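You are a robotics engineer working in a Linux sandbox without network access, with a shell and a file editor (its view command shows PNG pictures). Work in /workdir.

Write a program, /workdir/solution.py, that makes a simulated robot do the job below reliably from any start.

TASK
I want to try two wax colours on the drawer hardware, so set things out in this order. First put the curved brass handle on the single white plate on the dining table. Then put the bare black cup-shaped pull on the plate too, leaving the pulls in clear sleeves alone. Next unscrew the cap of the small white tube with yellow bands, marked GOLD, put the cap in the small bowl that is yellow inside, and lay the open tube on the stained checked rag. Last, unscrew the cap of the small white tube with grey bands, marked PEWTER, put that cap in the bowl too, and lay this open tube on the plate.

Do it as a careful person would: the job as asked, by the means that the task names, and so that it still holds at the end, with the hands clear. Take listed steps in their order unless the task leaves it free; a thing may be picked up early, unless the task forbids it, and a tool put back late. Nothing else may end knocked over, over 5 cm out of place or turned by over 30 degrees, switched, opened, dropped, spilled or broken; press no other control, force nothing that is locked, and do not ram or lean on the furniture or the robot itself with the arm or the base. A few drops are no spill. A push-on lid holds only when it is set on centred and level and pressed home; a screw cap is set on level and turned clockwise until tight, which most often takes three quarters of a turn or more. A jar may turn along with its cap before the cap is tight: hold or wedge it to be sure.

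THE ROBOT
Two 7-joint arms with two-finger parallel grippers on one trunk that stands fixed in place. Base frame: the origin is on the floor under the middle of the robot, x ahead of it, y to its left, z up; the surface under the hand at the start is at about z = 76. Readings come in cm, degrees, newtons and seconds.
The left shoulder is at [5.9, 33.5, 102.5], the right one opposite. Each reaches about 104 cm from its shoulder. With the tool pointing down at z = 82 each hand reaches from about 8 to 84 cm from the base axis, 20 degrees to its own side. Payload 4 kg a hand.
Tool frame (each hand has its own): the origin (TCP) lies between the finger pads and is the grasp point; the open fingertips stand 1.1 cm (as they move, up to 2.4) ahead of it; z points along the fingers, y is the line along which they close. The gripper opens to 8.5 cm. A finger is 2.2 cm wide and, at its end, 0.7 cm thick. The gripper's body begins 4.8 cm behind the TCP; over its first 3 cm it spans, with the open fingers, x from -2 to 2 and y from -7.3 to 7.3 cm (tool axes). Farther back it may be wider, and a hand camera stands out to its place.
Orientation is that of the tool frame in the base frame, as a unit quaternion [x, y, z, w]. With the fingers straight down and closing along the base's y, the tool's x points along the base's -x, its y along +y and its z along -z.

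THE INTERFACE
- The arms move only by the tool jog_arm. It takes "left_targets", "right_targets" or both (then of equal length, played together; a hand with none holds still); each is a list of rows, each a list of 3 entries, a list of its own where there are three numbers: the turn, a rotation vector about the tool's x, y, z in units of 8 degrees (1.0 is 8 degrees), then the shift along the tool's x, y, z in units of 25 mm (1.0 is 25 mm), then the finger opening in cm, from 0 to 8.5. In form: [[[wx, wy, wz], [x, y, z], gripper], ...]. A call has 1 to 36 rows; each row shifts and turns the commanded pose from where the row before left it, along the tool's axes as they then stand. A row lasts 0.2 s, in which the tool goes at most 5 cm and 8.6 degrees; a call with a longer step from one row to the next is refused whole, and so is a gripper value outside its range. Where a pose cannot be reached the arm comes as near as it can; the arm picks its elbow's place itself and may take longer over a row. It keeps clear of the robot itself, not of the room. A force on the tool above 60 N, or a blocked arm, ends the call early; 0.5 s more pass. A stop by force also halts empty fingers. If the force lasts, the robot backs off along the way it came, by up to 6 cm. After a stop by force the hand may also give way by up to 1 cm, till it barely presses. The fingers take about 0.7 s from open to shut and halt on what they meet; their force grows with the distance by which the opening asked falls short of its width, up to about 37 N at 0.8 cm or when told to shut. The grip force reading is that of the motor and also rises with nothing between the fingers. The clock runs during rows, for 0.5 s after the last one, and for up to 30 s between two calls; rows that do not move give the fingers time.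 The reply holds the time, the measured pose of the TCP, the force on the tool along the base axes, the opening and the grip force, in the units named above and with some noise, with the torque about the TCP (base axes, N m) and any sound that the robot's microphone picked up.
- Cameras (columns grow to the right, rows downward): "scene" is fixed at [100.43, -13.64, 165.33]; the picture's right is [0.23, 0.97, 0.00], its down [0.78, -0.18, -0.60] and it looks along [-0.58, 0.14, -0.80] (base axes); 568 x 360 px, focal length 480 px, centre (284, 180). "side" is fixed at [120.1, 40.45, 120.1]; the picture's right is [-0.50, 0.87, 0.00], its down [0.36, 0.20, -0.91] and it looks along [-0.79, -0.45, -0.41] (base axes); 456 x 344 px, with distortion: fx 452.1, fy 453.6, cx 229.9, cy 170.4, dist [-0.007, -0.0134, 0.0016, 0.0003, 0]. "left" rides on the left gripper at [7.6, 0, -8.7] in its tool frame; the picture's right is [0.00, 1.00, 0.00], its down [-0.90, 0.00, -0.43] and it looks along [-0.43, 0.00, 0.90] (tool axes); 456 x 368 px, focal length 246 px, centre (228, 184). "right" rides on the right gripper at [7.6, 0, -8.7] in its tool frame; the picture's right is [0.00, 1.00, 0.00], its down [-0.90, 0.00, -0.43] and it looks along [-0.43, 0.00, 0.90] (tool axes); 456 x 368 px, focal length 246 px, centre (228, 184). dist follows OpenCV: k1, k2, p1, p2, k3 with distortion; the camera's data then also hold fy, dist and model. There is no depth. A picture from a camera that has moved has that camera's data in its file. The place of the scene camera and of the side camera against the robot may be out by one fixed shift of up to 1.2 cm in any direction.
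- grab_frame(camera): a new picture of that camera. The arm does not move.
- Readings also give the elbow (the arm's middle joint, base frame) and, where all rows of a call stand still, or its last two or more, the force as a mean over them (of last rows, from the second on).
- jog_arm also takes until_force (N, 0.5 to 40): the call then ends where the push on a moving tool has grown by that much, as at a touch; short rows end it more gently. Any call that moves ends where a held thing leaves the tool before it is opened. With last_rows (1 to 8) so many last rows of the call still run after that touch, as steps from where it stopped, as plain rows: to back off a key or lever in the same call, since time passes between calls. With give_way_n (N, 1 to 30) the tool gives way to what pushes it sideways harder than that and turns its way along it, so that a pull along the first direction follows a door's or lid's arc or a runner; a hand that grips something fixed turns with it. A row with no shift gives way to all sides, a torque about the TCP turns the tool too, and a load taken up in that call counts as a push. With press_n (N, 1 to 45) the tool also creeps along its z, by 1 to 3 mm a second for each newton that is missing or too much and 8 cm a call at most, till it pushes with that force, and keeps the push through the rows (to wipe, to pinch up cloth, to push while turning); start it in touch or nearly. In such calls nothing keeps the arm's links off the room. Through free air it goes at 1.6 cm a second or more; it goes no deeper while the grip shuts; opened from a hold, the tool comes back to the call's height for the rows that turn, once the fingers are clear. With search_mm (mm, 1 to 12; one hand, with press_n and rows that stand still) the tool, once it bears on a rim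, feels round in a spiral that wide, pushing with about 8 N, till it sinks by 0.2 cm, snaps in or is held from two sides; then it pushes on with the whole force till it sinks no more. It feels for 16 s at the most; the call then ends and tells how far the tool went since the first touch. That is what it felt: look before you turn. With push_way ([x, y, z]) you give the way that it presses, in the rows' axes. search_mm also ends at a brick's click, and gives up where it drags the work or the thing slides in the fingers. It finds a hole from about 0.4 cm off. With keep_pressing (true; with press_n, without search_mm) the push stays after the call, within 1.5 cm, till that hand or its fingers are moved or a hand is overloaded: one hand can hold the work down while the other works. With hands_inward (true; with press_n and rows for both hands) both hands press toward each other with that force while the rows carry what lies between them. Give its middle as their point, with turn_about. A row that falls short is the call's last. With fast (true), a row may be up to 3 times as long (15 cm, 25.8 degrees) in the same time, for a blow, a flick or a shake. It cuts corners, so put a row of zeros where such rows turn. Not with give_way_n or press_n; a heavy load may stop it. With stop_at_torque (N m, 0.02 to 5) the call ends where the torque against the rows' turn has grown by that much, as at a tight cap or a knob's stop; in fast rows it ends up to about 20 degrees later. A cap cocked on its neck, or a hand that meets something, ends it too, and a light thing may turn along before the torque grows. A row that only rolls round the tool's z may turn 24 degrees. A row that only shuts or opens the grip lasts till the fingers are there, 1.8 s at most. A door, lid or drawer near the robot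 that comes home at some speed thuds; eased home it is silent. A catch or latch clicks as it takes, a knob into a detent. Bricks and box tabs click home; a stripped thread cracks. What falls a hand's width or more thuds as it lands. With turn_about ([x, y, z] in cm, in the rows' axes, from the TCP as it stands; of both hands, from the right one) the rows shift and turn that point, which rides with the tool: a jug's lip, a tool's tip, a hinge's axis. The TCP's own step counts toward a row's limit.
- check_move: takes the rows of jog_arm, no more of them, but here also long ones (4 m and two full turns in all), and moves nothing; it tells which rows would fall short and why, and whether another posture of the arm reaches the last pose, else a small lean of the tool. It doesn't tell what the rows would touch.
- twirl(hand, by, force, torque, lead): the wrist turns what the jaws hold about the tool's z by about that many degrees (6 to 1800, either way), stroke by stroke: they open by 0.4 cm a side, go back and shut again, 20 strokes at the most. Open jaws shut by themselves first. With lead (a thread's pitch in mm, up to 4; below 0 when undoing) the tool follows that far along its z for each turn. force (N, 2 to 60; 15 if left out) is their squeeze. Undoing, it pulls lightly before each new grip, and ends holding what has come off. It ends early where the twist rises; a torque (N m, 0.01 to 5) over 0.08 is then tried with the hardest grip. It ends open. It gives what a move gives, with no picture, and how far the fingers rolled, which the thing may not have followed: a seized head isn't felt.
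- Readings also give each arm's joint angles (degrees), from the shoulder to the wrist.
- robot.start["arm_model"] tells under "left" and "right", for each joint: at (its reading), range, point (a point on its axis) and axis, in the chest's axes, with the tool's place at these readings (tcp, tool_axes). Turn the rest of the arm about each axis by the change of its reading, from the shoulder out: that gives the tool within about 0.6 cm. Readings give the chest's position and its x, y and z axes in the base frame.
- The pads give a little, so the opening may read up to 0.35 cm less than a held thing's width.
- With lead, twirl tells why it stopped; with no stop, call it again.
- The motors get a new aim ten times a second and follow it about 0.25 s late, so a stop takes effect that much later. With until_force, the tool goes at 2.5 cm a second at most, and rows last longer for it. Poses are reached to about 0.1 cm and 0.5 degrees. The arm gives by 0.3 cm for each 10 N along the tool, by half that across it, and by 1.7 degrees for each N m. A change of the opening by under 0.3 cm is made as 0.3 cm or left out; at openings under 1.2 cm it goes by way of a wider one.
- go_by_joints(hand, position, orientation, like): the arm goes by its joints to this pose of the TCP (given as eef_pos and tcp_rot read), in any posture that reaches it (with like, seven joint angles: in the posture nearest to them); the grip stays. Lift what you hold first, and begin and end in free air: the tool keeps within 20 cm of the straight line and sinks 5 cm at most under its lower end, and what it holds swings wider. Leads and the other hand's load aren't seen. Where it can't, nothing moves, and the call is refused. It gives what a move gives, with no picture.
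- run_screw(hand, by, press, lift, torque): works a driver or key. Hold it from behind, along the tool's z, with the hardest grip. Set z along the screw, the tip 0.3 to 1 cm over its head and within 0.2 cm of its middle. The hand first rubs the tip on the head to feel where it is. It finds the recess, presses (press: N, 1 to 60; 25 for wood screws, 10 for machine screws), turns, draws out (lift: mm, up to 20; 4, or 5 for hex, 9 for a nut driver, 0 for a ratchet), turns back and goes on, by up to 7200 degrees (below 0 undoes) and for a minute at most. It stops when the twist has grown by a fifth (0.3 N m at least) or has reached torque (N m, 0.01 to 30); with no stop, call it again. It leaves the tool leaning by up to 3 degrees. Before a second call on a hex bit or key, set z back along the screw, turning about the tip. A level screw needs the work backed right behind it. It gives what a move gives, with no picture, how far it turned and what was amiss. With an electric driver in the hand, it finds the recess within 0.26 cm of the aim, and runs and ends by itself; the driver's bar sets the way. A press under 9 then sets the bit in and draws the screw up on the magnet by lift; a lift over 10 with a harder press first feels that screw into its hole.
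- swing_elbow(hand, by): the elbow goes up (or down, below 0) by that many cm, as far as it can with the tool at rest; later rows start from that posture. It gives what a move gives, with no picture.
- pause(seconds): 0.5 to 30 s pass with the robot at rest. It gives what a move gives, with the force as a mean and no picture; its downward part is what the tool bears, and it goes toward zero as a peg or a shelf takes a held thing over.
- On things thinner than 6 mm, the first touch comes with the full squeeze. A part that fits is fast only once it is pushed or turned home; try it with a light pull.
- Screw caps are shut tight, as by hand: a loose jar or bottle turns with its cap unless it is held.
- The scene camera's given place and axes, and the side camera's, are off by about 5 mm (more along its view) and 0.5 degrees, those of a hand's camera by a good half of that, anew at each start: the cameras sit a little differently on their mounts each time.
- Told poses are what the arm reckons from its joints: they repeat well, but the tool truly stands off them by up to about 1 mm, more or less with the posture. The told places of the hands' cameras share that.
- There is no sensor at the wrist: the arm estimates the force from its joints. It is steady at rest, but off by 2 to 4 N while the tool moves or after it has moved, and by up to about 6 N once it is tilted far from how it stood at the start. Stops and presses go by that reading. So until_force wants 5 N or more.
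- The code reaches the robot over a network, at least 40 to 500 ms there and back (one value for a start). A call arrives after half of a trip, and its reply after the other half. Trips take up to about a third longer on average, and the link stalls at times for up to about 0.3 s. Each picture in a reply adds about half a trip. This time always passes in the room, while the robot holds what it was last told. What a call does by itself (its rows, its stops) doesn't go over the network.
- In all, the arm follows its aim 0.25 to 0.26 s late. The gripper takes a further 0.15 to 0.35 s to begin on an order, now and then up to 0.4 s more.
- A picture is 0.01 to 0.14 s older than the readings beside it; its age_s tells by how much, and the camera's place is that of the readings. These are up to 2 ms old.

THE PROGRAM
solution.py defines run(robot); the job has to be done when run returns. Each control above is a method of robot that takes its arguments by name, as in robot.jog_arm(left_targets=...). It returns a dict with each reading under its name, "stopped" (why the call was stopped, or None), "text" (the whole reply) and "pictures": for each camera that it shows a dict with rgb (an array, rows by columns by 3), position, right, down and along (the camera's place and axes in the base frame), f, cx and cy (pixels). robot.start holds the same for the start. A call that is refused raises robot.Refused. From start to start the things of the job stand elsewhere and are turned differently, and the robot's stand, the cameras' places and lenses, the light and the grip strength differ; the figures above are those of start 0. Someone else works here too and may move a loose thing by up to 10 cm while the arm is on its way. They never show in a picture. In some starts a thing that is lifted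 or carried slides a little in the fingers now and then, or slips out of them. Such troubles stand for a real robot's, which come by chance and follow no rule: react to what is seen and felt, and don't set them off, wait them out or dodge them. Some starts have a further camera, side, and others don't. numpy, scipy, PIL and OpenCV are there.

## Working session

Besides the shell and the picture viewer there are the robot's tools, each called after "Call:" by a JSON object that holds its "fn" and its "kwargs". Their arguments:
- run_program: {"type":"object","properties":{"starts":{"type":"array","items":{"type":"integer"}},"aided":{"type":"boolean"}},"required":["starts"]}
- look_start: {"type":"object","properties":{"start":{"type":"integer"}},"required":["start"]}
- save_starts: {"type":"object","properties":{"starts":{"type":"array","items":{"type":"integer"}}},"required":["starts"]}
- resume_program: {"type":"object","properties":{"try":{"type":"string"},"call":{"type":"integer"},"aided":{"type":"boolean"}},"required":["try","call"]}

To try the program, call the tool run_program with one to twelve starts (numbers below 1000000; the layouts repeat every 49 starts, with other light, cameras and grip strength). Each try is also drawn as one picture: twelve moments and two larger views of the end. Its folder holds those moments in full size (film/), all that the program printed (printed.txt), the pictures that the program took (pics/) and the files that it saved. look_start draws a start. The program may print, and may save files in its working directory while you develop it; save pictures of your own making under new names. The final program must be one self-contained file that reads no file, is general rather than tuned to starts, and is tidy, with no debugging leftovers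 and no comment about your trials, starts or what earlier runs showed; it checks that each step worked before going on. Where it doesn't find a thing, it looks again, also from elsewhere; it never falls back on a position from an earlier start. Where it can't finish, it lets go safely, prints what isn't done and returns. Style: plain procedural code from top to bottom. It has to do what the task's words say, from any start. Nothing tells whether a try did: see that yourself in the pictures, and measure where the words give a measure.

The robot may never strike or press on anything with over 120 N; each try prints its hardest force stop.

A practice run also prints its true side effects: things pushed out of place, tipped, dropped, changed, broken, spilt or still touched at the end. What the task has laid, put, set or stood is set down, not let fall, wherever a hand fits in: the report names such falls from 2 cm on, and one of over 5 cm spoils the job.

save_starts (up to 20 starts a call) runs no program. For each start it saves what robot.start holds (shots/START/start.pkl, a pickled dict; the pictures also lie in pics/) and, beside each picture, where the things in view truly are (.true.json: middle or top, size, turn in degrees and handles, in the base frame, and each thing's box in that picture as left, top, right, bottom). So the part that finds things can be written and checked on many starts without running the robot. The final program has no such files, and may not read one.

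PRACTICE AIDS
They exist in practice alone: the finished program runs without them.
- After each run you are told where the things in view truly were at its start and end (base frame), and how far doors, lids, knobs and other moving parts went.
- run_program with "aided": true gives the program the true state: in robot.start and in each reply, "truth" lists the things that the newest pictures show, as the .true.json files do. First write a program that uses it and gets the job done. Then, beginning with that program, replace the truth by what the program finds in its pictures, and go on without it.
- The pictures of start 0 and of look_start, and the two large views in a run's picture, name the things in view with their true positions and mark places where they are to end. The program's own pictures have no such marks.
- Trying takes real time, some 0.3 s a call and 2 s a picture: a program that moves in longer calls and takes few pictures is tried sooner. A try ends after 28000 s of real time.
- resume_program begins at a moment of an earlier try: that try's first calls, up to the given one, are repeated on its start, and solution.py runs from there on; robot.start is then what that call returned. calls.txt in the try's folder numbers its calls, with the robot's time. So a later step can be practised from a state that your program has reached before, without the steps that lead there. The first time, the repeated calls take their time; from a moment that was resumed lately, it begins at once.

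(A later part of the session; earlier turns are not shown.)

View /workdir/view/a.png

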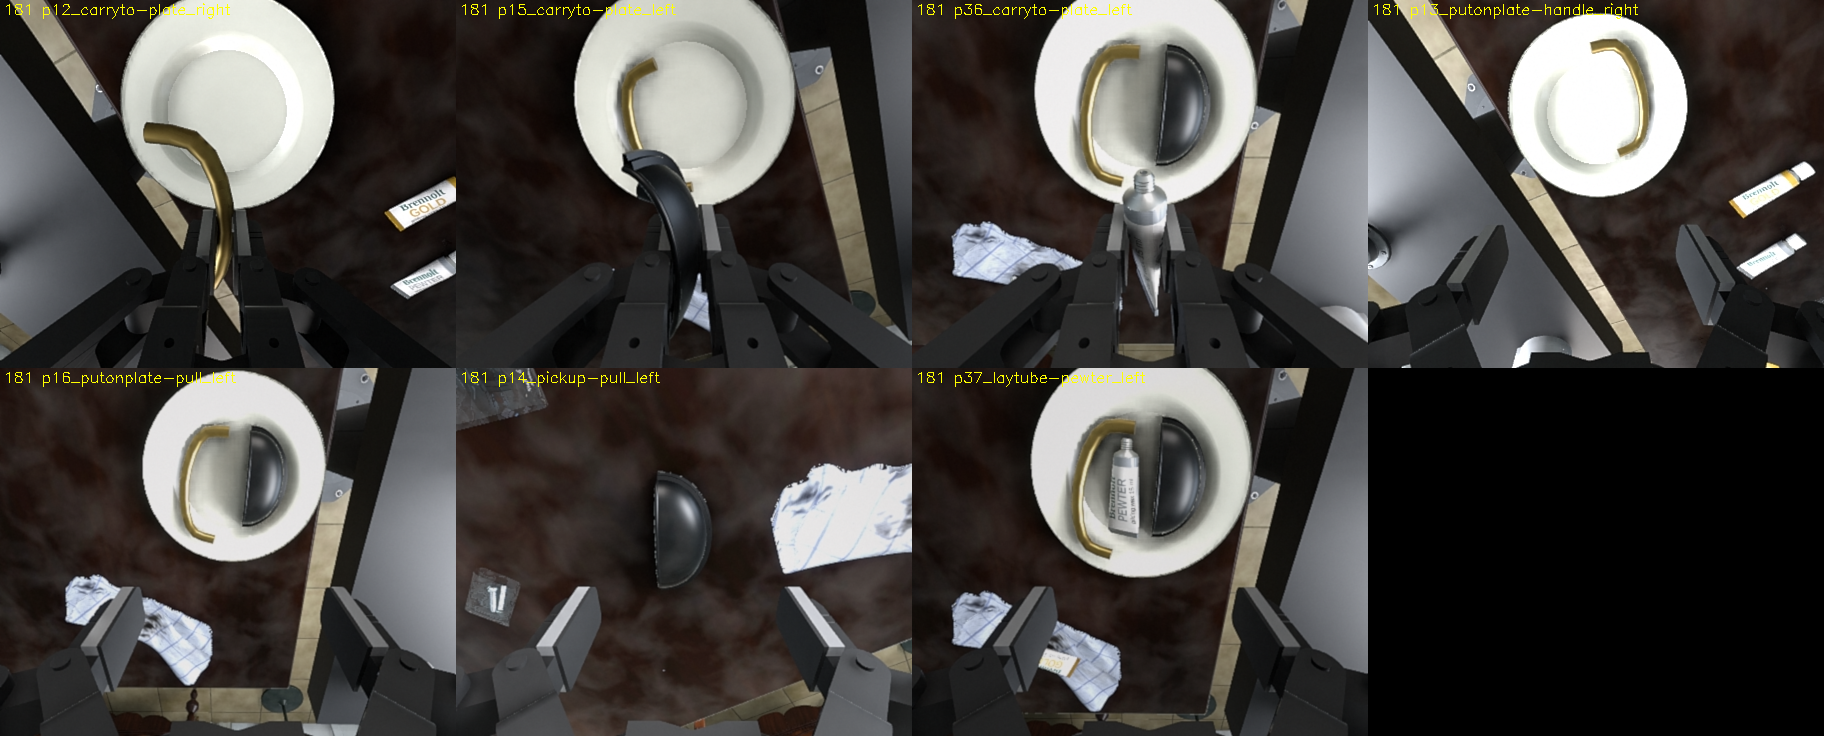

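```bash
cd /workdir/dev; wc -l p1_motion.py p2_vision.py p3_task.py dev_log.py; cat p1_motion.py
```

```text
  214 p1_motion.py
  308 p2_vision.py
  389 p3_task.py
   40 dev_log.py
  951 total
"""Sets out a handle, a cup pull and two opened wax tubes. Units: cm, degrees, newtons."""
import itertools

import cv2
import numpy as np
from scipy import ndimage
from scipy.spatial.transform import Rotation

TABLE = 76.0
CARRY = TABLE + 8.5  # TCP height at which the fingers clear everything on the table
OVERLOOK = 13  # from this far above the table, a hand that holds something sees the whole plate past it
UP = np.array([0.0, 0.0, 1.0])

SIDE = {"left": 1, "right": -1}
OTHER = {"left": "right", "right": "left"}
SHOULDER = {hand: np.array([5.9, 33.5 * side, 102.5]) for hand, side in SIDE.items()}
PARK = {hand: np.array([42.0, 36.0 * side, 102.0]) for hand, side in SIDE.items()}
UPPER_ARM, FOREARM, WRIST = 42.1, 31.4, 30.95
OPEN = 8.5

state = {}


# ---------------------------------------------------------------- geometry

def wrap(angle):
    return (angle + 180) % 360 - 180


def heading(angle):
    return np.array([np.cos(np.radians(angle)), np.sin(np.radians(angle)), 0.0])


def bearing(vector):
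    return np.degrees(np.arctan2(vector[1], vector[0]))


def level(point, z):
    return np.array([point[0], point[1], z], float)


def apart(a, b):
    return np.hypot(a[0] - b[0], a[1] - b[1])


def turn(vector):
    return Rotation.from_rotvec(vector, degrees=True).as_matrix()


def orientation(yaw, lean=(0, 0, 0)):
    """Tool axes with the camera looking toward yaw and the fingers leaning from plumb by the vector lean."""
    return turn(np.cross(lean, UP)) @ turn(yaw * UP) @ np.diag([-1.0, 1.0, -1.0])


def yaw_and_lean(axes):
    lean = np.degrees(np.arccos(np.clip(-axes[2, 2], -1, 1))) * heading(bearing(axes[:, 2]))
    return bearing(-turn(np.cross(UP, lean)) @ axes[:, 0]), lean


def fingertip(gap):
    """How far the fingertips stand ahead of the TCP."""
    return np.interp(gap, [2.0, 4.0, 6.0, 7.5, 8.5], [2.38, 2.22, 1.88, 1.47, 1.07])


def lowest_tcp(axes, opening, floor):
    """The TCP height at which the fingers just clear the floor all the way while they shut."""
    gaps = np.linspace(1.0, opening, 8)
    x, y, z = np.abs(axes[2])
    return floor + np.max(1.1 * x + (gaps / 2 + 0.7) * y + fingertip(gaps) * z)


def posture(hand, point, axes):
    """With the elbow up: the arm's stretch and bearing, the wrist's bend, and its roll from the stop."""
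    span = point - WRIST * axes[:, 2] - SHOULDER[hand]
    stretch = np.linalg.norm(span)
    corner = (stretch ** 2 + FOREARM ** 2 - UPPER_ARM ** 2) / (2 * stretch * FOREARM)
    slope = np.arcsin(span[2] / stretch) - np.arccos(np.clip(corner, -1, 1))
    forearm = heading(bearing(span)) * np.cos(slope) + UP * np.sin(slope)
    hinge = np.cross(forearm, axes[:, 2]) @ axes
    roll = SIDE[hand] * np.degrees(np.arctan2(-hinge[0], hinge[1])) % 360
    return stretch, bearing(span), np.degrees(np.arccos(forearm @ axes[:, 2])), roll


def reachable(hand, point, axes):
    stretch, _, bend, roll = posture(hand, point, axes)
    return 26 < stretch < 72.3 and 15 < bend < 112 and 18 < roll < 342


# ---------------------------------------------------------------- moving

def reading(hand, name):
    return state["reply"][f"{hand}_{name}"]


def pose(hand):
    return np.array(reading(hand, "eef_pos"), float), Rotation.from_quat(reading(hand, "tcp_rot")).as_matrix()


def wrist_roll(hand):
    return 180 - reading(hand, "joint angles")[6]


def roll_needed(hand, point, axes):
    return abs(posture(hand, point, axes)[3] - wrist_roll(hand))


def jog(hand, steps, opening=None, **stops):
    """Plays (turn, shift) steps in tool axes, easing the fingers to opening. Returns why it stopped, or None."""
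    before = state["opening"][hand]
    state["opening"][hand] = before if opening is None else opening
    gaps = np.linspace(before, state["opening"][hand], len(steps) + 1)[1:]
    rows = [[[float(v) / 8 for v in spin], [float(v) / 2.5 for v in shift], float(gap)]
            for (spin, shift), gap in zip(steps, gaps)]
    for first in range(0, len(rows), 36):
        state["reply"] = state["robot"].jog_arm(**{f"{hand}_targets": rows[first:first + 36]}, **stops)
        if state["reply"]["stopped"]:
            break
    return state["reply"]["stopped"]


def grip(hand, opening):
    state["opening"][hand] = opening
    jog(hand, [((0, 0, 0), (0, 0, 0))] * 3)
    return reading(hand, "finger_gap")


def holds(hand):
    return reading(hand, "finger_gap") > max(0.25, state["opening"][hand] + 0.07) and reading(hand, "grip_force") > 0.7


def move(hand, point, axes=None, step=3.5, **options):
    """Goes in a straight line, turning the way round that keeps the wrist off its stop."""
    here, now = pose(hand)
    axes = now if axes is None else axes
    yaw0, lean0 = yaw_and_lean(now)
    yaw1, lean1 = yaw_and_lean(axes)
    _, arm1, _, roll1 = posture(hand, point, axes)
    expected = arm1 - posture(hand, here, now)[1] + SIDE[hand] * (roll1 - wrist_roll(hand))
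    swing = wrap(yaw1 - yaw0)
    if abs(swing) > 3:
        swing = expected + wrap(swing - expected)
    count = int(max(np.linalg.norm(point - here) / step, (abs(swing) + np.linalg.norm(lean1 - lean0)) / 8.3)) + 1
    steps = []
    for part in np.arange(1, count + 1) / count:
        then = orientation(yaw0 + part * swing, lean0 + part * (lean1 - lean0))
        steps.append((Rotation.from_matrix(now.T @ then).as_rotvec(degrees=True), now.T @ (point - here) / count))
        now = then
    stopped = jog(hand, steps, **options)
    if stopped and "left the tool" in stopped:
        return move(hand, point, axes, step, **options)
    return stopped


def roll_hand(hand, angle, ahead=0.0):
    count = int(abs(angle) / (8.5 if ahead else 20)) + 1
    return jog(hand, [((0, 0, angle / count), (0, 0, ahead / count))] * count)


def rise(hand, z=CARRY):
    here, _ = pose(hand)
    if here[2] < z - 0.3:
        move(hand, level(here, z), step=2.0)


def go_elbow_up(hand, point, axes):
    _, arm, bend, roll = posture(hand, point, axes)
    try:
        state["reply"] = state["robot"].go_by_joints(
            hand=hand, position=point.tolist(), orientation=Rotation.from_matrix(axes).as_quat().tolist(),
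            like=[float(angle) for angle in (-SIDE[hand] * arm, 20, 0, 160 - bend, 0, bend, 180 - roll)])
    except state["robot"].Refused:
        state["reply"] = state["robot"].swing_elbow(hand=hand, by=20)


def untwist(hand):
    """Brings an arm that is twisted at the shoulder into the plain elbow-up posture."""
    if abs(reading(hand, "joint angles")[2]) >= 80:
        rise(hand, PARK[hand][2])
        go_elbow_up(hand, *pose(hand))


def park(hand, y=0.0):
    """Sends the hand to its own side, at least as far as y. With a load it stays low and goes no farther."""
    point = PARK[hand].copy()
    point[1:] = (y, CARRY) if holds(hand) else (SIDE[hand] * max(SIDE[hand] * y, abs(point[1])), point[2])
    rise(hand)
    move(hand, point, orientation(bearing(point - SHOULDER[hand]) + SIDE[hand] * np.clip(wrist_roll(hand), 40, 320)))


def travel(hand, point, axes):
    """Goes through free air, first sending the other hand out of the way."""
    if SIDE[hand] * (point[1] - pose(OTHER[hand])[0][1]) < 26:
        park(OTHER[hand], point[1] - SIDE[hand] * 32)
    rise(hand)
    for attempt in range(3):
        if attempt:
            rise(hand, CARRY + 7)
            go_elbow_up(hand, level(point, max(point[2], CARRY + 7)), axes)
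        move(hand, point, axes)
        here, now = pose(hand)
        if np.linalg.norm(here - point) < 1.0 and np.trace(now.T @ axes) > 2.99:
            return
    raise RuntimeError(f"the {hand} hand cannot get to {np.round(point)}")


def stance(hand, spot, yaws, offsets):
    """The most upright axes, facing one of yaws, with which the hand can have spot at each offset in its tool frame."""
    outward = heading(bearing(spot - SHOULDER[hand]))
    for lean in sorted(range(-24, 45, 4), key=abs):
        options = [orientation(yaw, lean * outward) for yaw in yaws]
        options = [axes for axes in options if all(reachable(hand, spot - axes @ offset, axes) for offset in offsets)]
        if options:
            return min(options, key=lambda axes: roll_needed(hand, spot - axes @ offsets[0], axes))
    raise RuntimeError(f"the {hand} hand cannot reach {np.round(spot)}")
```

```bash
cd /workdir/dev; cat p3_task.py | head -400
```

```text
# ---------------------------------------------------------------- picking up and setting down

# Where a thing can be pinched: (place in its own frame, direction of its length there, cost).
HOLDS = {
    "handle": [((0, 0), 90, 0), ((-0.38, 3.0), 107, 6), ((-0.38, -3.0), 73, 6), ((-1.0, 4.45), 132, 14),
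               ((-1.0, -4.45), 48, 14), ((-2.6, 5.05), 172, 12), ((-2.6, -5.05), 8, 12)],
    "pull": [((0, 0), 90, 0)],
    "gold": [((0.8, 0), 0, 0)],
    "pewter": [((0.8, 0), 0, 0)],
    "cap": [((0, 0), 0, 0), ((0, 0), 90, 0)],
}
OPENING = {"handle": 3.0, "pull": 5.6, "gold": 4.2, "pewter": 4.2, "cap": 3.6}
SHUT = {"handle": 0.0, "pull": 0.0, "gold": 1.85, "pewter": 1.85, "cap": 0.0}


def plan_grasps(name, place, hands, flips=(0, 180)):
    """The reachable grasps (hand, TCP, axes) of a thing lying at place, best first."""
    centre, angle = place
    found = []
    for hand, (spot, along, cost), flip in itertools.product(hands, HOLDS[name], flips):
        target = centre + turn(angle * UP) @ level(spot, 0)
        yaw = angle + along + flip
        for pitch, bank in itertools.product(range(-32, 33, 4), range(-16, 17, 4)):
            axes = orientation(yaw, pitch * heading(yaw) + bank * heading(yaw + 90))
            z = lowest_tcp(axes, OPENING[name], centre[2] + 0.1)
            point = level(target, centre[2] + 0.6) + axes[:, 2] * (z - centre[2] - 0.6) / axes[2, 2]
            if reachable(hand, point, axes) and reachable(hand, point - 7 * axes[:, 2], axes):
                effort = cost + abs(pitch) + 2 * abs(bank) + bank ** 2 / 6 + roll_needed(hand, point, axes) / 60
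                found.append((effort + posture(hand, point, axes)[0] / 10, hand, point, axes))
    return [grasp[1:] for grasp in sorted(found, key=lambda grasp: grasp[0])]


def carried_to(grasp, place, goal):
    """The TCP and axes that bring a thing, grasped where it lay at place, to goal."""
    spin = turn((goal[1] - place[1]) * UP)
    return goal[0] + spin @ (grasp[1] - place[0]), spin @ grasp[2]


def pinch(hand, opening):
    """Shuts the fingers. Where the thing jams aslant and lifts the hand, they ease off to let the hand sink back."""
    point = pose(hand)[0]
    gap = grip(hand, opening)
    if gap > 1.3 and pose(hand)[0][2] > point[2] + 0.4:
        grip(hand, gap + 0.6)
        move(hand, point, step=0.3, until_force=8)
        grip(hand, opening)


def hold_lightly(hand, width):
    """Grips a tube of about this width with a force too small to press wax out of it."""
    opening = width - 0.22
    for attempt in range(6):
        grip(hand, width + 0.5)
        gap = grip(hand, max(opening, 0))
        force = reading(hand, "grip_force")
        if force < 3.8:
            opening = min(opening - 0.04, gap - 0.2)
        elif force > 8.5 and attempt < 3:
            opening += 0.04
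        else:
            return


def pick_up(name, usable):
    """Hovers over a thing, looks again, and lifts it with the first of usable(place). Returns grasp and place."""
    place, misses = locate(name), 0
    for _ in range(10):
        if not usable(place):
            raise RuntimeError(f"the {name} is out of reach")
        hand, point, axes = usable(place)[0]
        state["opening"][hand] = OPEN
        travel(hand, point - 7 * axes[:, 2], axes)
        seen = see(name, photo(hand), place[0]) or search(name)
        lined_up = apart(seen[0], place[0]) < 2.0 and abs(wrap(2 * (seen[1] - place[1]))) < 50
        place = seen
        grasps = [grasp for grasp in usable(place) if grasp[0] == hand and grasp[2][:, 0] @ axes[:, 0] > 0.8]
        if not lined_up or not grasps:
            continue
        _, point, axes = grasps[0]
        state["opening"][hand] = OPENING[name]
        travel(hand, point - 7 * axes[:, 2], axes)
        move(hand, point - 3.5 * axes[:, 2], axes, step=1.0)
        if move(hand, point, axes, step=0.5, until_force=8):
            move(hand, pose(hand)[0] + 0.2 * UP)
        if pose(hand)[0][2] < point[2] + 0.6 + 0.4 * misses:
            if state["strokes"].get(name, 0) >= 3:
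                hold_lightly(hand, 2.5)
            else:
                pinch(hand, SHUT[name])
        grasp = hand, pose(hand)[0], axes
        move(hand, point - 6.5 * axes[:, 2], axes, step=1.5)
        if holds(hand):
            return grasp, place
        misses += 1
    raise RuntimeError(f"could not pick up the {name}")


def carry_to(hand, name, yaws):
    """Carries a load over the plate, bowl or rag, following it if it has been moved. Returns the picture from there."""
    for _ in range(4):
        centre = locate(name)[0]
        picture = look_at(hand, centre, OVERLOOK, yaws())
        if not see(name, picture, centre):
            search(name)
        elif apart(locate(name)[0], centre) < 2.0:
            return picture
    raise RuntimeError(f"could not get over the {name}")


def set_down(hand, point, axes, wider=1.2, slide=(0, 0, 0)):
    """Lowers the held thing till it touches or is at point, lets go and rises. Returns whether it was still held."""
    travel(hand, level(point, CARRY), axes)
    touched = move(hand, point + 3.0 * UP, axes, step=0.5, until_force=10)
    held = holds(hand)
    if held:
        if touched or move(hand, point, axes, step=0.3, until_force=5):
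            move(hand, pose(hand)[0] + 0.12 * UP)
        opening = reading(hand, "finger_gap") + wider
        if np.any(slide):
            move(hand, pose(hand)[0] + slide, step=0.2, opening=opening)
        grip(hand, opening)
        move(hand, pose(hand)[0] - 3 * axes[:, 2], step=1.0)
    rise(hand)
    return held


def put_aside(hand, yaws):
    """Sets what the hand holds on bare table, where both hands reach it. Returns the spot."""
    picture = look_at(hand, MIDDLE, OVERLOOK, yaws)
    yaw = yaw_and_lean(picture["axes"])[0]
    spot = clear_spot(picture, "wood", MIDDLE, 7, yaw)
    axes = stance(hand, spot, [yaw], [(0, 0, 2.45), (0, 0, 8.5)])
    set_down(hand, spot - 2.45 * axes[:, 2], axes, 1.5)
    return spot


def let_go():
    """Parts the hands if they are together, and sets down whatever they hold."""
    if np.linalg.norm(pose("left")[0] - pose("right")[0]) < 8:
        hand = "right" if holds("left") else "left"
        grip(hand, 4.0)
        move(hand, pose(hand)[0] - 8 * pose(hand)[1][:, 2], step=1.5)
    for hand in SIDE:
        if holds(hand):
            put_aside(hand, (200, 170, 230))


# ---------------------------------------------------------------- the handle and the pull

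def plate_pose(name, grasp, place, plate, side):
    """The TCP and axes that set a thing on the plate, on the given side of its middle and bulging outward."""
    if name == "handle":
        return carried_to(grasp, place, (level(plate + 6.15 * heading(side), TABLE + 1.65), side))
    edge = level(plate + 4.9 * heading(side), TABLE + 0.4)
    point, axes = carried_to(grasp, place, (edge, side))
    lean = np.interp(reading(grasp[0], "finger_gap"), [0.7, 1.05], [35, 25])
    tip = turn(np.cross((lean - yaw_and_lean(axes)[1] @ heading(side)) * heading(side), UP))
    return edge + tip @ (point - edge), tip @ axes


def put_on_plate(name, sides):
    """Sets the thing on the plate, on the first of sides that the hand can reach. Returns that side."""
    def placing(grasp, place):
        for side in sides:
            point, axes = plate_pose(name, grasp, place, locate("plate")[0], side)
            if reachable(grasp[0], point, axes) and reachable(grasp[0], level(point, CARRY), axes):
                return side, point, axes

    def usable(place):
        return list(itertools.islice((grasp for grasp in plan_grasps(name, place, SIDE) if placing(grasp, place)), 40))

    colour = {"handle": "brass", "pull": "dark"}[name]
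    locate("plate")
    for _ in range(5):
        grasp, place = pick_up(name, usable)
        hand, plan = grasp[0], placing(grasp, place)
        yaw = yaw_and_lean((plan or grasp)[2])[0]
        yaws = (yaw, yaw + 25, yaw - 25)
        carry_to(hand, "plate", lambda: yaws)
        plan = placing(grasp, place)
        if not plan:
            state["places"][name] = put_aside(hand, yaws), place[1]
            search(name)
            continue
        side, point, axes = plan
        release = (1.2,) if name == "handle" else (3.3, -1.4 * heading(side) + 0.4 * UP)
        if set_down(hand, point, axes, *release):
            picture = look_at(hand, locate("plate")[0], 17, yaws)
            plate = see("plate", picture, locate("plate")[0]) or locate("plate")
            if area(picture, colour, plate[0], 8.0, 1.9) > 6:
                return side
        search(name)
    raise RuntimeError(f"could not put the {name} on the plate")


# ---------------------------------------------------------------- the tubes

HOLDING = orientation(80, -33 * heading(80))  # the left hand, holding a tube out with its cap raised
TURNING = orientation(-100, 50 * heading(80)) @ turn([0, 0, 90])  # the right hand, in line with that tube
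OUT = -TURNING[:, 2]
STROKE = 230


def take_tube(name):
    """Takes a tube in the left hand, cap toward the camera. If it lies too far off, the right hand fetches it first."""
    def usable(place):
        upright = [grasp for grasp in plan_grasps(name, place, ["left"], [180]) if grasp[2][2, 2] < -0.997]
        return upright + plan_grasps(name, place, ["right"])

    for _ in range(4):
        (hand, _, axes), place = pick_up(name, usable)
        if hand == "left":
            return
        skew = yaw_and_lean(axes)[0] - place[1]
        spot = put_aside(hand, [skew + angle for angle in (20, -10, 50)])
        state["places"][name] = spot, yaw_and_lean(pose(hand)[1])[0] - skew
    raise RuntimeError(f"could not bring the {name} tube into reach")


def work_spot(name):
    """A place for the two hands to meet, over bare table."""
    radii = {"plate": 8.5, "bowl": 8.0, "rag": 10.0, "gold": 3.0, "pewter": 3.0}
    things = [(locate(other)[0], radius) for other, radius in radii.items() if other != name]
    spots = [level(MIDDLE + (x, y, 0), CARRY) for x in range(-4, 7, 2) for y in range(-7, 10, 2)]
    return max(spots, key=lambda spot: min(8.0, *(apart(spot, c) - r for c, r in things)) - apart(spot, MIDDLE) / 10)


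def grip_cap():
    """Shuts the right hand on the cap, feeling by the width whether it is too deep or short of it."""
    for _ in range(4):
        gap = grip("right", 0)
        if 1.3 < gap < 1.62:
            return True
        if not holds("left"):
            break
        grip("right", 3.6)
        roll_hand("right", 0, 0.5 if gap < 1.3 else -0.35)
    return False


def turn_flat():
    """While the right hand has the cap, turns the tube by a quarter, so that the left pads bear on its flat faces."""
    grip("left", 4.0)
    roll_hand("right", 90)
    move("left", pose("right")[0] - 5.45 * OUT - 1.0 * HOLDING[:, 2], HOLDING, step=1.0)
    grip("left", 0)
    return holds("left")


def draw_cap():
    """Pulls gently at the cap. Returns whether cap and tube have parted; if not, the left hand grips as before."""
    start = pose("right")[0]
    move("right", start + 2.0 * OUT, step=0.2, until_force=7)
    if holds("left") and (pose("right")[0] - start) @ OUT > 1.0:
        move("right", start + 2.0 * OUT + 2.0 * heading(-100))
        if tube_tip(photo("left"))[1] < 1.25 or holds("right"):
            return True
    for hand in SIDE:
        if not holds(hand):
            grip(hand, 4.0)
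    move("right", start, step=0.5, until_force=8)
    grip("left", 0)
    return not holds("left")


def unscrew(name):
    """Works the cap off the tube in the left hand, stroke by stroke. Returns whether it came off."""
    travel("left", work_spot(name) + 3 * heading(80), HOLDING)
    if not holds("left"):
        return False
    tip, width = tube_tip(photo("left"))
    state["places"]["cap"] = level(tip, TABLE), 0
    if width < 1.25 and state["strokes"][name] >= 2:
        return True
    state["opening"]["right"] = 4.0
    move("right", tip + 14 * OUT, TURNING)
    move("right", tip + 4.0 * OUT, TURNING)
    move("right", tip + 1.35 * OUT, TURNING, step=0.5, until_force=8)
    if not (grip_cap() and turn_flat()):
        return False
    for back in (90,) + (STROKE,) * 6:
        grip("right", 3.0)
        roll_hand("right", back)
        if not grip_cap():
            return False
        state["strokes"][name] += 1
        nearly_off = state["strokes"][name] >= 3
        if nearly_off:
            hold_lightly("left", reading("left", "finger_gap"))
        roll_hand("right", -STROKE, -0.12)
        if nearly_off and draw_cap():
            return True
        if not holds("left"):
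            return False
    raise RuntimeError(f"the cap of the {name} tube does not come off")


def open_tube(name):
    work_spot(name)
    for _ in range(5):
        take_tube(name)
        if unscrew(name):
            move("left", pose("left")[0] + 6 * heading(80))
            return
        let_go()
        search(name)
    raise RuntimeError(f"could not open the {name} tube")


def put_cap_in_bowl(count):
    """Sets the cap beside those in the bowl, which is then to hold count caps."""
    for _ in range(4):
        yaws = [bearing(locate("bowl")[0] - SHOULDER["right"]) - 120]
        if holds("right"):
            carry_to("right", "bowl", lambda: yaws)
            spot = locate("bowl")[0] + 2.6 * (1.5 - count) * heading(yaws[0])
            axes = stance("right", spot, yaws, [(0, 0, 2.9), (0, 0, 8.5)])
            set_down("right", spot - 2.9 * axes[:, 2], axes, 0.9)
        picture = look_at("right", locate("bowl")[0], OVERLOOK, yaws)
        bowl = see("bowl", picture, locate("bowl")[0]) or locate("bowl")
        if area(picture, "pale", bowl[0], 3.2, 1.6) > 1.7 * count - 0.8:
            return
        search("cap")
        pick_up("cap", lambda place: plan_grasps("cap", place, ["right"]))
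    raise RuntimeError("could not put the cap in the bowl")


def lay_tube(name, where, direction):
    """Lays the open tube on the rag or the plate, along direction()."""
    for _ in range(4):
        if not holds("left"):
            search(name)
            take_tube(name)
        before = carry_to("left", where, lambda: (direction(), direction() + 180))
        yaw, spot = yaw_and_lean(before["axes"])[0], locate(where)[0]
        if where == "plate":
            spot = clear_spot(before, "china", spot - 0.5 * heading(yaw), 3, yaw)
        depth = {"plate": 3.05, "rag": 3.2}[where]
        axes = stance("left", spot, [yaw], [(0, 0, depth), (0, 0, 8.5)]) @ turn([0, -7, 0])
        if set_down("left", spot + depth * UP, axes):
            state["places"][name] = spot, yaw + 180
            after = look_at("left", locate(where)[0], OVERLOOK, [yaw])
            centre = (see(where, after, spot) or locate(where))[0]
            if changed_area(before, after, spot) > 5 and apart(spot, centre) < 6:
                return
    raise RuntimeError(f"could not lay the {name} tube on the {where}")


# ---------------------------------------------------------------- the job

def run(robot):
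    state.update(robot=robot, reply=robot.start, places={}, offset={}, gains={},
                 opening={hand: OPEN for hand in SIDE}, strokes={name: 0 for name in TUBES})
    to_do = ["handle on the plate", "pull on the plate", "GOLD cap in the bowl", "open GOLD tube on the rag",
             "PEWTER cap in the bowl", "open PEWTER tube on the plate"]
    try:
        for hand in SIDE:
            state["offset"][hand] = camera_offset(develop(hand, robot.start["pictures"][hand]))
            state["gains"][hand] = white_balance(develop(hand, robot.start["pictures"][hand]))
        state["first_pictures"] = [develop(hand, robot.start["pictures"][hand]) for hand in SIDE]
        for hand in SIDE:
            untwist(hand)

        side = put_on_plate("handle", sorted(range(-180, 180, 10), key=abs))
        to_do.pop(0)
        put_on_plate("pull", [side + 180 + angle for angle in (0, 8, -8, 16, -16)])
        to_do.pop(0)

        open_tube("gold")
        put_cap_in_bowl(1)
        to_do.pop(0)
        lay_tube("gold", "rag", lambda: locate("rag")[1])
        to_do.pop(0)

        open_tube("pewter")
        put_cap_in_bowl(2)
        to_do.pop(0)
        lay_tube("pewter", "plate", lambda: side + 90)
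        to_do.pop(0)
    except (RuntimeError, robot.Refused) as trouble:
        print(f"Stopped: {trouble}. Not done: {', '.join(to_do)}.")
    try:
        let_go()
        for hand in SIDE:
            park(hand)
    except (RuntimeError, robot.Refused) as trouble:
        print(f"The hands are not clear: {trouble}.")
```

```bash
cd /workdir/dev; cat p2_vision.py; cat dev_log.py; cat summ.sh; cat ed.py
```

```text
# ---------------------------------------------------------------- seeing

def chain(*discs):
    return np.concatenate([np.linspace(a, b, 8) for a, b in zip(discs, discs[1:])])


def mirrored(discs):
    return np.concatenate([discs, np.multiply(discs, (1, -1, 1, 1))])


def shell(width, height):
    """A quarter of a hollow ellipsoid that lies on one of its rims."""
    return np.array([(width * (np.cos(a) * np.cos(b) - 0.5), 4.5 * np.sin(a), height * np.cos(a) * np.sin(b), 0.33)
                     for a in np.linspace(-1.57, 1.57, 33) for b in np.linspace(0, 1.57, 12)])


TUBES = ("gold", "pewter")
HANDLE = mirrored(chain(*[(x, y, 0.55, 0.58) for x, y in
                          ((0, 0), (-0.08, 1.5), (-0.38, 3.0), (-0.93, 4.4), (-1.88, 5.05), (-3.25, 5.05))]))
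BODY = (-3.6, 0, 0.3, 0.3), (-3.6, 1.1, 0.3, 0.3), (-3.1, 0.65, 0.4, 0.72), (1.9, 0, 1.0, 0.97)
# The ways in which each thing can look: a colour map, a shape made of discs (x, y, height, radius), the width of the
# bands compared along its outline, and the least contrast between them and share of them in view that count as seen.
TUBE = [("white", mirrored(chain(*BODY, (3.0, 0, 1.1, 0.65), (3.75, 0, 1.2, 0.78))), 0.8, 0.52, 0.85),
        ("white", mirrored(chain(*BODY, (3.0, 0, 1.1, 0.4), (3.5, 0, 1.2, 0.4))), 0.8, 0.55, 0.85)]
LOOKS = {
    "handle": [("brass", HANDLE, 0.9, 0.4, 0.85)],
    "pull": [(colour, shape, 1.2, least, 0.85)
             for colour, least in (("neutral", 0.53), ("dull", 0.57), ("black", 0.55), ("dark", 0.3))
             for shape in (shell(3.4, 2.25), shell(2.25, 3.4))],
    "gold": TUBE,
    "pewter": TUBE,
    "cap": [("pale", np.array([(0, 0, 0.8, 0.85)]), 0.7, 0.55, 0.95)],
    "plate": [("light", np.array([(0, 0, 1.9, 8.5)]), 1.3, 0.35, 0.4)],
    "bowl": [("yellow", np.array([(0, 0, 4.5, 5.5)]), 2.5, 0.5, 0.35)],
    "rag": [("pale", chain((-5.5, 0, 0.4, 4.2), (5.5, 0, 0.4, 4.2)), 4.0, 0.45, 0.4)],
}
FOOTPRINT = [(-3.2, 0, 1.2), (-1.4, 0, 1.2), (0, 1.1, 1.1), (0, -1.1, 1.1), (2.6, 0, 0.9)]  # held tube and fingers
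WORK_X = (26.0, 91.0)  # from the table's near edge to the end of the arms' reach
MIDDLE = np.array([48.0, -9.0, TABLE])  # both hands reach here with ease
SWEEP = [level((x, y), TABLE) for x in range(32, 85, 13) for y in range(-54, 21, 24) if x - y < 110]


def ramp(value, zero, one):
    return np.clip((value - zero) / (one - zero), 0, 1)


def sample(image, picture, points):
    """The image's values where the picture shows these points, NaN outside it."""
    rays = points - picture["position"]
    depth = np.maximum(rays @ picture["along"], 0.01) / picture["f"]
    rows = picture["cy"] - 0.5 + rays @ picture["down"] / depth
    columns = picture["cx"] - 0.5 + rays @ picture["right"] / depth
    return ndimage.map_coordinates(image, [rows, columns], order=1, cval=np.nan)


def from_tool(picture, points):
    return picture["tcp"] + points @ picture["axes"].T


def behind_fingers(picture, points):
    eye = (picture["position"] - picture["tcp"]) @ picture["axes"]
    rays = (points - picture["position"]) @ picture["axes"]
    hit = eye + rays * ((1.1 - eye[0]) / np.minimum(rays[..., :1], -0.001))
    beside = np.abs(hit[..., 1]) > 0.75 * picture["gap"] / 2 - 0.1
    return (hit[..., 2] < fingertip(picture["gap"]) + 0.3) & (beside | (hit[..., 2] < -3.4) | (picture["gap"] < 7))


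def camera_offset(picture):
    """How far the camera sits from its told place, from the bright edges of the open finger pads."""
    sides = [((1.1, y, z), (0, out, 0)) for y, out in ((4.38, -0.07), (5.01, 0.07)) for z in np.linspace(-2.25, 0.9, 8)]
    ends = [((1.1, y, z), (0, 0, out)) for z, out in ((-2.45, -0.07), (1.1, 0.1)) for y in np.linspace(4.5, 4.9, 5)]
    edges, outward = np.moveaxis(np.concatenate([np.array(sides + ends) * (1, side, 1) for side in (1, -1)]), 1, 0)
    offset = np.zeros(3)
    for step, count in ((0.1, 10), (0.025, 4)):
        offsets = offset + step * np.array(list(itertools.product(range(-count, count + 1), repeat=3)))
        inside, outside = (sample(picture["grey"], picture, from_tool(picture, points - offsets[:, None]))
                           for points in (edges - outward, edges + outward))
        contrast = np.clip(inside - outside, 0, None).mean(1)
        offset = offsets[np.argmax(contrast)]
    return offset if contrast.max() > 15 else np.zeros(3)


def white_balance(picture):
    """The gains that take the camera's colour cast out, from the bluish grey inner faces of the open fingers."""
    faces = np.array(list(itertools.product(np.linspace(-0.6, 0.6, 7), (-4.38, 4.38), np.linspace(-2, 0.6, 12))))
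    seen = [sample(channel, picture, from_tool(picture, faces)) for channel in cv2.split(np.float32(picture["rgb"]))]
    gains = np.divide((0.94, 1.0, 1.03), np.median(seen, 1) + 1)
    return gains / gains.min()


def develop(camera, picture):
    """Adds maps of how well each pixel has the colour of each kind of thing, and the pose of the camera's hand."""
    balanced = np.float32(np.minimum(picture["rgb"] * state["gains"].get(camera, 1.0), 255))
    red, green, blue = cv2.split(cv2.GaussianBlur(balanced, (0, 0), 0.7))
    low, high, peak = np.percentile(green, [25, 95, 99.7])
    white = ramp((green - low) / (max(peak, 160) - low), 0.3, 0.55)
    yellowness = (green - blue) / np.sqrt(green + 10)
    redness = cv2.GaussianBlur(np.log((red + 10) / ((green + blue) / 2 + 10)), (0, 0), 1.0)
    brass = ramp(yellowness, 1.7, 2.8)
    dark = ramp(green / max(high, 1), 0.48, 0.36) * (1 - brass)
    teal = ramp((green - red) / (green + 40), 0.12, 0.2)
    neutral = ramp(redness, 0.13, 0.0) * (1 - teal)
    wood = ramp(redness, 0.03, 0.09) * (1 - brass) * (1 - white)
    wood_tone = (cv2.GaussianBlur(green * wood, (0, 0), 30) + 0.04) / (cv2.GaussianBlur(wood, (0, 0), 30) + 0.001)
    picture = dict(picture, grey=green, yellowness=yellowness, warmth=(red - blue) / np.sqrt(green + 10),
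                   white=white, pale=white * (1 - brass), light=np.maximum(white, brass), china=1 - dark - brass,
                   brass=brass, yellow=ramp(yellowness, 4.0, 5.5), teal=teal, wood=wood, dark=dark,
                   neutral=neutral, dull=neutral * (1 - white), black=neutral * ramp(green / wood_tone, 1.6, 1.1))
    if camera in SIDE:
        tcp, axes = pose(camera)
        picture.update(position=picture["position"] + axes @ state["offset"].get(camera, np.zeros(3)),
                       tcp=tcp, axes=axes, gap=reading(camera, "finger_gap"))
    return picture


def table_grid(centre, half, z, scale):
    steps = np.arange(-round(half * scale), round(half * scale) + 1) / scale
    return level(centre, z) + np.stack(np.meshgrid(steps, steps, [0.0], indexing="ij"), -1)[:, :, 0]


def top_view(picture, colour, points):
    hidden = "tcp" in picture and behind_fingers(picture, points)
    return np.where(hidden, np.nan, sample(picture[colour], picture, points))


def extent(look):
    discs, band = look[1:3]
    return np.max(np.hypot(discs[:, 0], discs[:, 1]) + discs[:, 3]) + band + 0.3


def outline(look, picture, centre, angle, scale):
    """Masks of the bands just inside and outside the outline that the thing, lying there, has in a top view."""
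    discs, band = look[1:3]
    eye = picture["position"] - level(centre, TABLE)
    zoom = (eye[2] - discs[:, 2].mean()) / (eye[2] - discs[:, 2:3])
    middles = eye + (discs[:, :3] @ turn(angle * UP).T - eye) * zoom
    half = round(extent(look) * scale)
    mask = np.zeros((6 * half + 3,) * 2, np.uint8)
    for (x, y, _), radius in zip((48 * (middles * scale + half) + 16).astype(int).tolist(),
                                 (48 * discs[:, 3] * zoom[:, 0] * scale - 8).astype(int).tolist()):
        cv2.circle(mask, (y, x), radius, 255, -1, shift=4)
    mask = cv2.resize(mask, (2 * half + 1,) * 2, interpolation=cv2.INTER_AREA)
    brush = cv2.getStructuringElement(cv2.MORPH_ELLIPSE, (2 * round(band * scale) + 1,) * 2)
    return np.float32(mask - cv2.erode(mask, brush)), np.float32(cv2.dilate(mask, brush) - mask)


def match(look, picture, centre, half, scale, angles):
    """For each point of a grid round centre: how well the thing's outline fits there at best, and at which angle."""
    colour, discs = look[:2]
    points = table_grid(centre, half + extent(look), TABLE + discs[:, 2].mean(), scale)
    view = np.float32(np.nan_to_num(top_view(picture, colour, points), nan=0.5))
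    masks = [outline(look, picture, centre, angle, scale) for angle in angles]
    kernels = [inner / inner.sum() - outer / outer.sum() for inner, outer in masks]
    scores = [cv2.matchTemplate(view, kernel, cv2.TM_CCORR) for kernel in kernels]
    edge = round(extent(look) * scale)
    return np.max(scores, 0), points[edge:-edge, edge:-edge], angles[np.argmax(scores, 0)]


def weakest_side(look, picture, point, angle):
    """The contrast along the worst half of a fitted outline, and the share of the outline that is in view."""
    points = table_grid(point, extent(look), point[2], 8)
    view = top_view(picture, look[0], points)
    inner, outer = outline(look, picture, point, angle, 8)
    shown = np.isfinite(view) & (inner + outer > 0)
    halves = [shown & ((points - points[inner > 0].mean(0)) @ heading(side) > 0) for side in range(0, 360, 30)]
    contrasts = [np.average(view[half], weights=inner[half]) - np.average(view[half], weights=outer[half])
                 for half in halves if min(inner[half].sum() / inner.sum(), outer[half].sum() / outer.sum()) > 0.2]
    return min(contrasts, default=0.0), outer[shown].sum() / outer.sum()


def sightings(look, picture, centre, half):
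    """The fits (contrast, share in view, place, angle) of a thing's outline within half of centre, best first."""
    turns = len(look[1]) > 1
    all_round = np.arange(0, 360 if turns else 1, 12)
    scores, points, _ = match(look, picture, centre, half, 2.5, all_round)
    peaks = (scores == ndimage.maximum_filter(scores, 15)) & (scores > 0.25)
    found = []
    for point in points[peaks][np.argsort(-scores[peaks])][:10]:
        angles = all_round
        for window, scale in ((1.6, 5), (0.6, 10)):
            fit = match(look, picture, point, window, scale, angles)
            _, point, angle = (part[np.unravel_index(np.argmax(fit[0]), fit[0].shape)] for part in fit)
            angles = np.unique(angle + turns * np.arange(-8, 9, 2))
        found.append((*weakest_side(look, picture, point, angle), level(point, TABLE), angle))
    return sorted(found, key=lambda sighting: -sighting[0] * sighting[1])


def bands(picture, colour, centre, angle):
    """How far a tube's bands stand out from its body in the given colour."""
    own = table_grid((0, 0), 3.6, 0, 10)[:-8, 29:44]
    own[..., 2] = np.interp(own[..., 0], [-3.9, 2.5], [0.35, 1.8])
    return np.ptp(np.nanpercentile(sample(picture[colour], picture, centre + own @ turn(angle * UP).T), [50, 99]))


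def typical(picture, colour, centre, half):
    return np.nanmedian(sample(picture[colour], picture, table_grid(centre, half, TABLE + 1.2, 4)))


def known_at(name, centre, within=2.5):
    return name in state["places"] and apart(state["places"][name][0], centre) < within


def genuine(name, colour, picture, centre, angle):
    """Tells a thing from others that have a like outline."""
    if name in TUBES:
        warmth = bands(picture, "warmth", centre, angle)
        if warmth > 1.4:
            return name == "gold" and bands(picture, "yellowness", centre, angle) > 0.6 * warmth
        return name == ("gold" if known_at("gold", centre) else "pewter")  # glare can wash yellow bands out
    if name == "pull":
        on_white = known_at("plate", centre, 8.5) or known_at("rag", centre, 5)
        return colour != ("neutral" if on_white else "dark") and typical(picture, "grey", centre, 1.0) < 145
    if name == "plate":
        return typical(picture, "yellow", centre, 3.0) < 0.1
    if name == "rag":
        return typical(picture, "teal", centre, 3.0) < 0.1 and apart(centre, locate("plate")[0]) > 11
    if name == "cap":
        return 1.3 < area(picture, "white", centre, 2.2, 0.8) < 4.0 and not known_at("plate", centre, 8.5)
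    return True


def see(name, picture, near, half=12):
    """Returns and remembers the place and angle at which the picture shows the thing, or None."""
    for look in LOOKS[name]:
        colour, _, _, least_contrast, least_shown = look
        for contrast, shown, centre, angle in sightings(look, picture, near, half):
            clear = contrast > least_contrast and shown > least_shown and (shown > 0.7 or known_at(name, centre))
            if clear and WORK_X[0] < centre[0] < WORK_X[1] and genuine(name, colour, picture, centre, angle):
                state["places"][name] = centre, angle
                return centre, angle


def area(picture, colour, centre, radius, height):
    """How many square cm of a colour lie within radius of centre."""
    points = table_grid(centre, radius, TABLE + height, 10)
    return np.nansum(top_view(picture, colour, points[apart(points.T, centre).T < radius])) / 100


def changed_area(before, after, centre):
    """How many square cm round centre differ between two pictures by more than a soft shadow."""
    points = table_grid(centre, 2.5, TABLE + 1.0, 10)
    change = np.nan_to_num(np.log((top_view(after, "grey", points) + 10) / (top_view(before, "grey", points) + 10)))
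    return np.sum(np.abs(change - ndimage.gaussian_filter(change, 6)) > 0.1) / 100


def clear_spot(picture, colour, centre, half, yaw):
    """The TCP place near centre where a held tube and the fingers have most room on ground of this colour."""
    points = table_grid(centre, half + 6, TABLE + 0.5, 5)
    free = ndimage.gaussian_filter(np.nan_to_num(top_view(picture, colour, points)), 1.0) > 0.5
    free = ndimage.binary_opening(np.pad(free[1:-1, 1:-1], 1), iterations=3)
    room = (ndimage.distance_transform_edt(free) - ndimage.distance_transform_edt(~free)) / 5
    margins = [ndimage.shift(room, 5 * (turn(yaw * UP) @ (x, y, 0))[:2], order=1, cval=-5) - radius
               for x, y, radius in FOOTPRINT]
    merit = np.minimum(np.min(margins, 0), half ** 2 / 30) - (apart(points.T, centre).T / half) ** 2 / 2
    return level(points[np.unravel_index(np.argmax(merit), merit.shape)], TABLE)


def tube_tip(picture):
    """The end of the tube in the left hand, and its width there. Where it does not stand out: as it was grasped."""
    own = table_grid((4.6, 0), 2.5, 1.25, 25)
    grey = sample(picture["grey"], picture, from_tool(picture, own))
    labels, _ = ndimage.label(ndimage.binary_opening(grey > np.percentile(grey, [40, 99]).mean(), iterations=3))
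    tube = np.isin(labels, labels[:8, 40:61]) & (labels > 0)
    length = np.flatnonzero(tube.any(1)).max(initial=0)
    tip, width = (3.65, 0, 1.25), 1.5
    if 12 < length < 110 and not tube[:, [0, -1]].any():
        end = tube[length - 12:length + 1]
        tip, width = (0.91 * own[length, 0, 0], own[:13][end][:, 1].mean(), 1.25), end.sum(1).max() / 25
    return from_tool(picture, tip), width


def photo(camera):
    return develop(camera, state["robot"].grab_frame(camera=camera)["pictures"][camera])


def look_at(hand, spot, height, yaws):
    """Takes a picture that shows spot clear of the fingers, with the TCP about height above it."""
    offset = np.array([6.1 - 0.17 * height, 0, height])
    axes = stance(hand, spot, yaws, [offset])
    if not holds(hand):
        state["opening"][hand] = OPEN
    travel(hand, spot - axes @ offset, axes)
    return photo(hand)


def search(name):
    """Looks all over the table, first where the thing was last seen and where the scene camera hints at it."""
    fits = sightings(LOOKS[name][0], photo("scene"), MIDDLE, 55)[:2]
    hints = [(centre, 8 - 6 * contrast) for contrast, _, centre, _ in fits] + [(MIDDLE, 20)]
    if name in state["places"]:
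        hints.append((state["places"][name][0], -8))
    spots = sorted(SWEEP, key=lambda spot: min(apart(spot, hint) + doubt for hint, doubt in hints))
    for height, yaws in ((26, (0, 30, -30, 180)), (20, (90, -90))):
        for spot in spots:
            hand = max(SIDE, key=lambda hand: SIDE[hand] * spot[1] - 40 * holds(hand))
            place = see(name, look_at(hand, spot, height, yaws), spot, 30)
            if place:
                return place
    raise RuntimeError(f"the {name} is nowhere to be seen")


def locate(name):
    for picture in state["first_pictures"]:
        if name not in state["places"]:
            see(name, picture, picture["tcp"], 35)
    return state["places"].get(name) or search(name)


# ---------------------------------------------------------------- DEV
import pickle, builtins, time as _time, sys as _sys
np.set_printoptions(precision=2,suppress=True,linewidth=200)
def log(*a):
    with open('log.txt','a') as f: builtins.print(*a,file=f)
def truths(n): return [t for t in state['reply'].get('truth',[]) if t['name']==n]
NAMES=dict(handle='curved brass handle',pull='cup pull',gold='gold wax tube',pewter='pewter wax tube',plate='tea plate',bowl='small bowl',rag='checked rag',cap='tube cap')
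def _tag():
    f=_sys._getframe(2); n=[]
    while f and f.f_code.co_name!='run':
        if f.f_code.co_name not in('photo','look_at','wrapped','<listcomp>','locate'): n.append(f.f_code.co_name.replace('_','')+('-'+f.f_locals['name'] if isinstance(f.f_locals.get('name'),str) else ''))
        f=f.f_back
    return n[0] if n else 'start'
_develop=develop
def develop(cam,pic):
    n=state['n']=state.get('n',0)+1; tag=_tag()
    if n>4 or tag!='start':
        pickle.dump(dict(pic=pic,cam=cam,reply={k:v for k,v in state['reply'].items() if k not in('pictures','text')}),open(f'p{n:02d}_{tag}_{cam}.pkl','wb')); log('PIC',n,tag,cam)
    return _develop(cam,pic)
def _wrap(name,fmt):
    f=globals()[name]
    def wrapped(*a,**k):
        r=f(*a,**k); log(name.upper(),*fmt(a,r)); return r
    globals()[name]=wrapped
_wrap('sightings',lambda a,r:[a[0][0],*['%.2f/%.2f@%.1f,%.1f,%d'%(s[0],s[1],s[2][0],s[2][1],s[3]) for s in r[:3]]])
_wrap('see',lambda a,r:[a[0],r and (r[0][:2],int(r[1])),'true',*[(t['centre'],t.get('yaw'),t.get('tilt')) for t in truths(NAMES[a[0]])]])
_wrap('area',lambda a,r:[a[1],round(r,1)])
_wrap('bands',lambda a,r:[a[1],round(r,1)])
_wrap('changed_area',lambda a,r:[round(r,1)])
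_wrap('clear_spot',lambda a,r:[a[1],r-a[2]])
_wrap('camera_offset',lambda a,r:[r]); _wrap('white_balance',lambda a,r:[r])
_wrap('tube_tip',lambda a,r:[(r[0]-a[0]['tcp'])@a[0]['axes'],r[1]])
for _n in('search','unscrew','draw_cap','grip_cap','put_aside','set_down','go_elbow_up'): _wrap(_n,lambda a,r:[*a[:1],r])
_jog=jog
def jog(hand,steps,**stops):
    r=_jog(hand,steps,**stops)
    log('  %5.1f'%state['reply']['clock'],hand[0],len(steps),np.round(pose(hand)[0],2),round(yaw_and_lean(pose(hand)[1])[0]),np.round(yaw_and_lean(pose(hand)[1])[1][:2]),'g',round(state['opening'][hand],2),reading(hand,'finger_gap'),reading(hand,'grip_force'),'F',reading(hand,'ft_force'),'q',np.round(reading(hand,'joint angles')[4:]),'e',round(reading(hand,'elbow')[2]),('STOP '+r[:90]) if r else '',*[l for l in state['reply']['text'].split('\n') if 'sound' in l.lower() or 'out of reach' in l.lower()])
    return r
cd /workdir/runs; for d in $1*; do echo "== $d $(head -3 $d/printed.txt)"; grep -E "^(AREA|CHANGED_AREA|SEARCH|PUT_ASIDE|UNSCREW|DRAW_CAP|GO_ELBOW)|left the tool" $d/log.txt | sed -E 's/^ +([0-9.]+) .*left the tool.*/LEFT@\1/; s/ \(array.*//; s/CHANGED_//; s/AREA //; s/DRAW_CAP True/D/; s/UNSCREW [a-z]* True/U/; s/SEARCH/S/' | cut -c1-40 | tr '\n' ';'; echo; done
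def sub(f,a,b):
    s=open(f).read(); assert s.count(a)==1,(f,a,s.count(a)); open(f,'w').write(s.replace(a,b))
m='p1_motion.py'; v='p2_vision.py'; t='p3_task.py'
```

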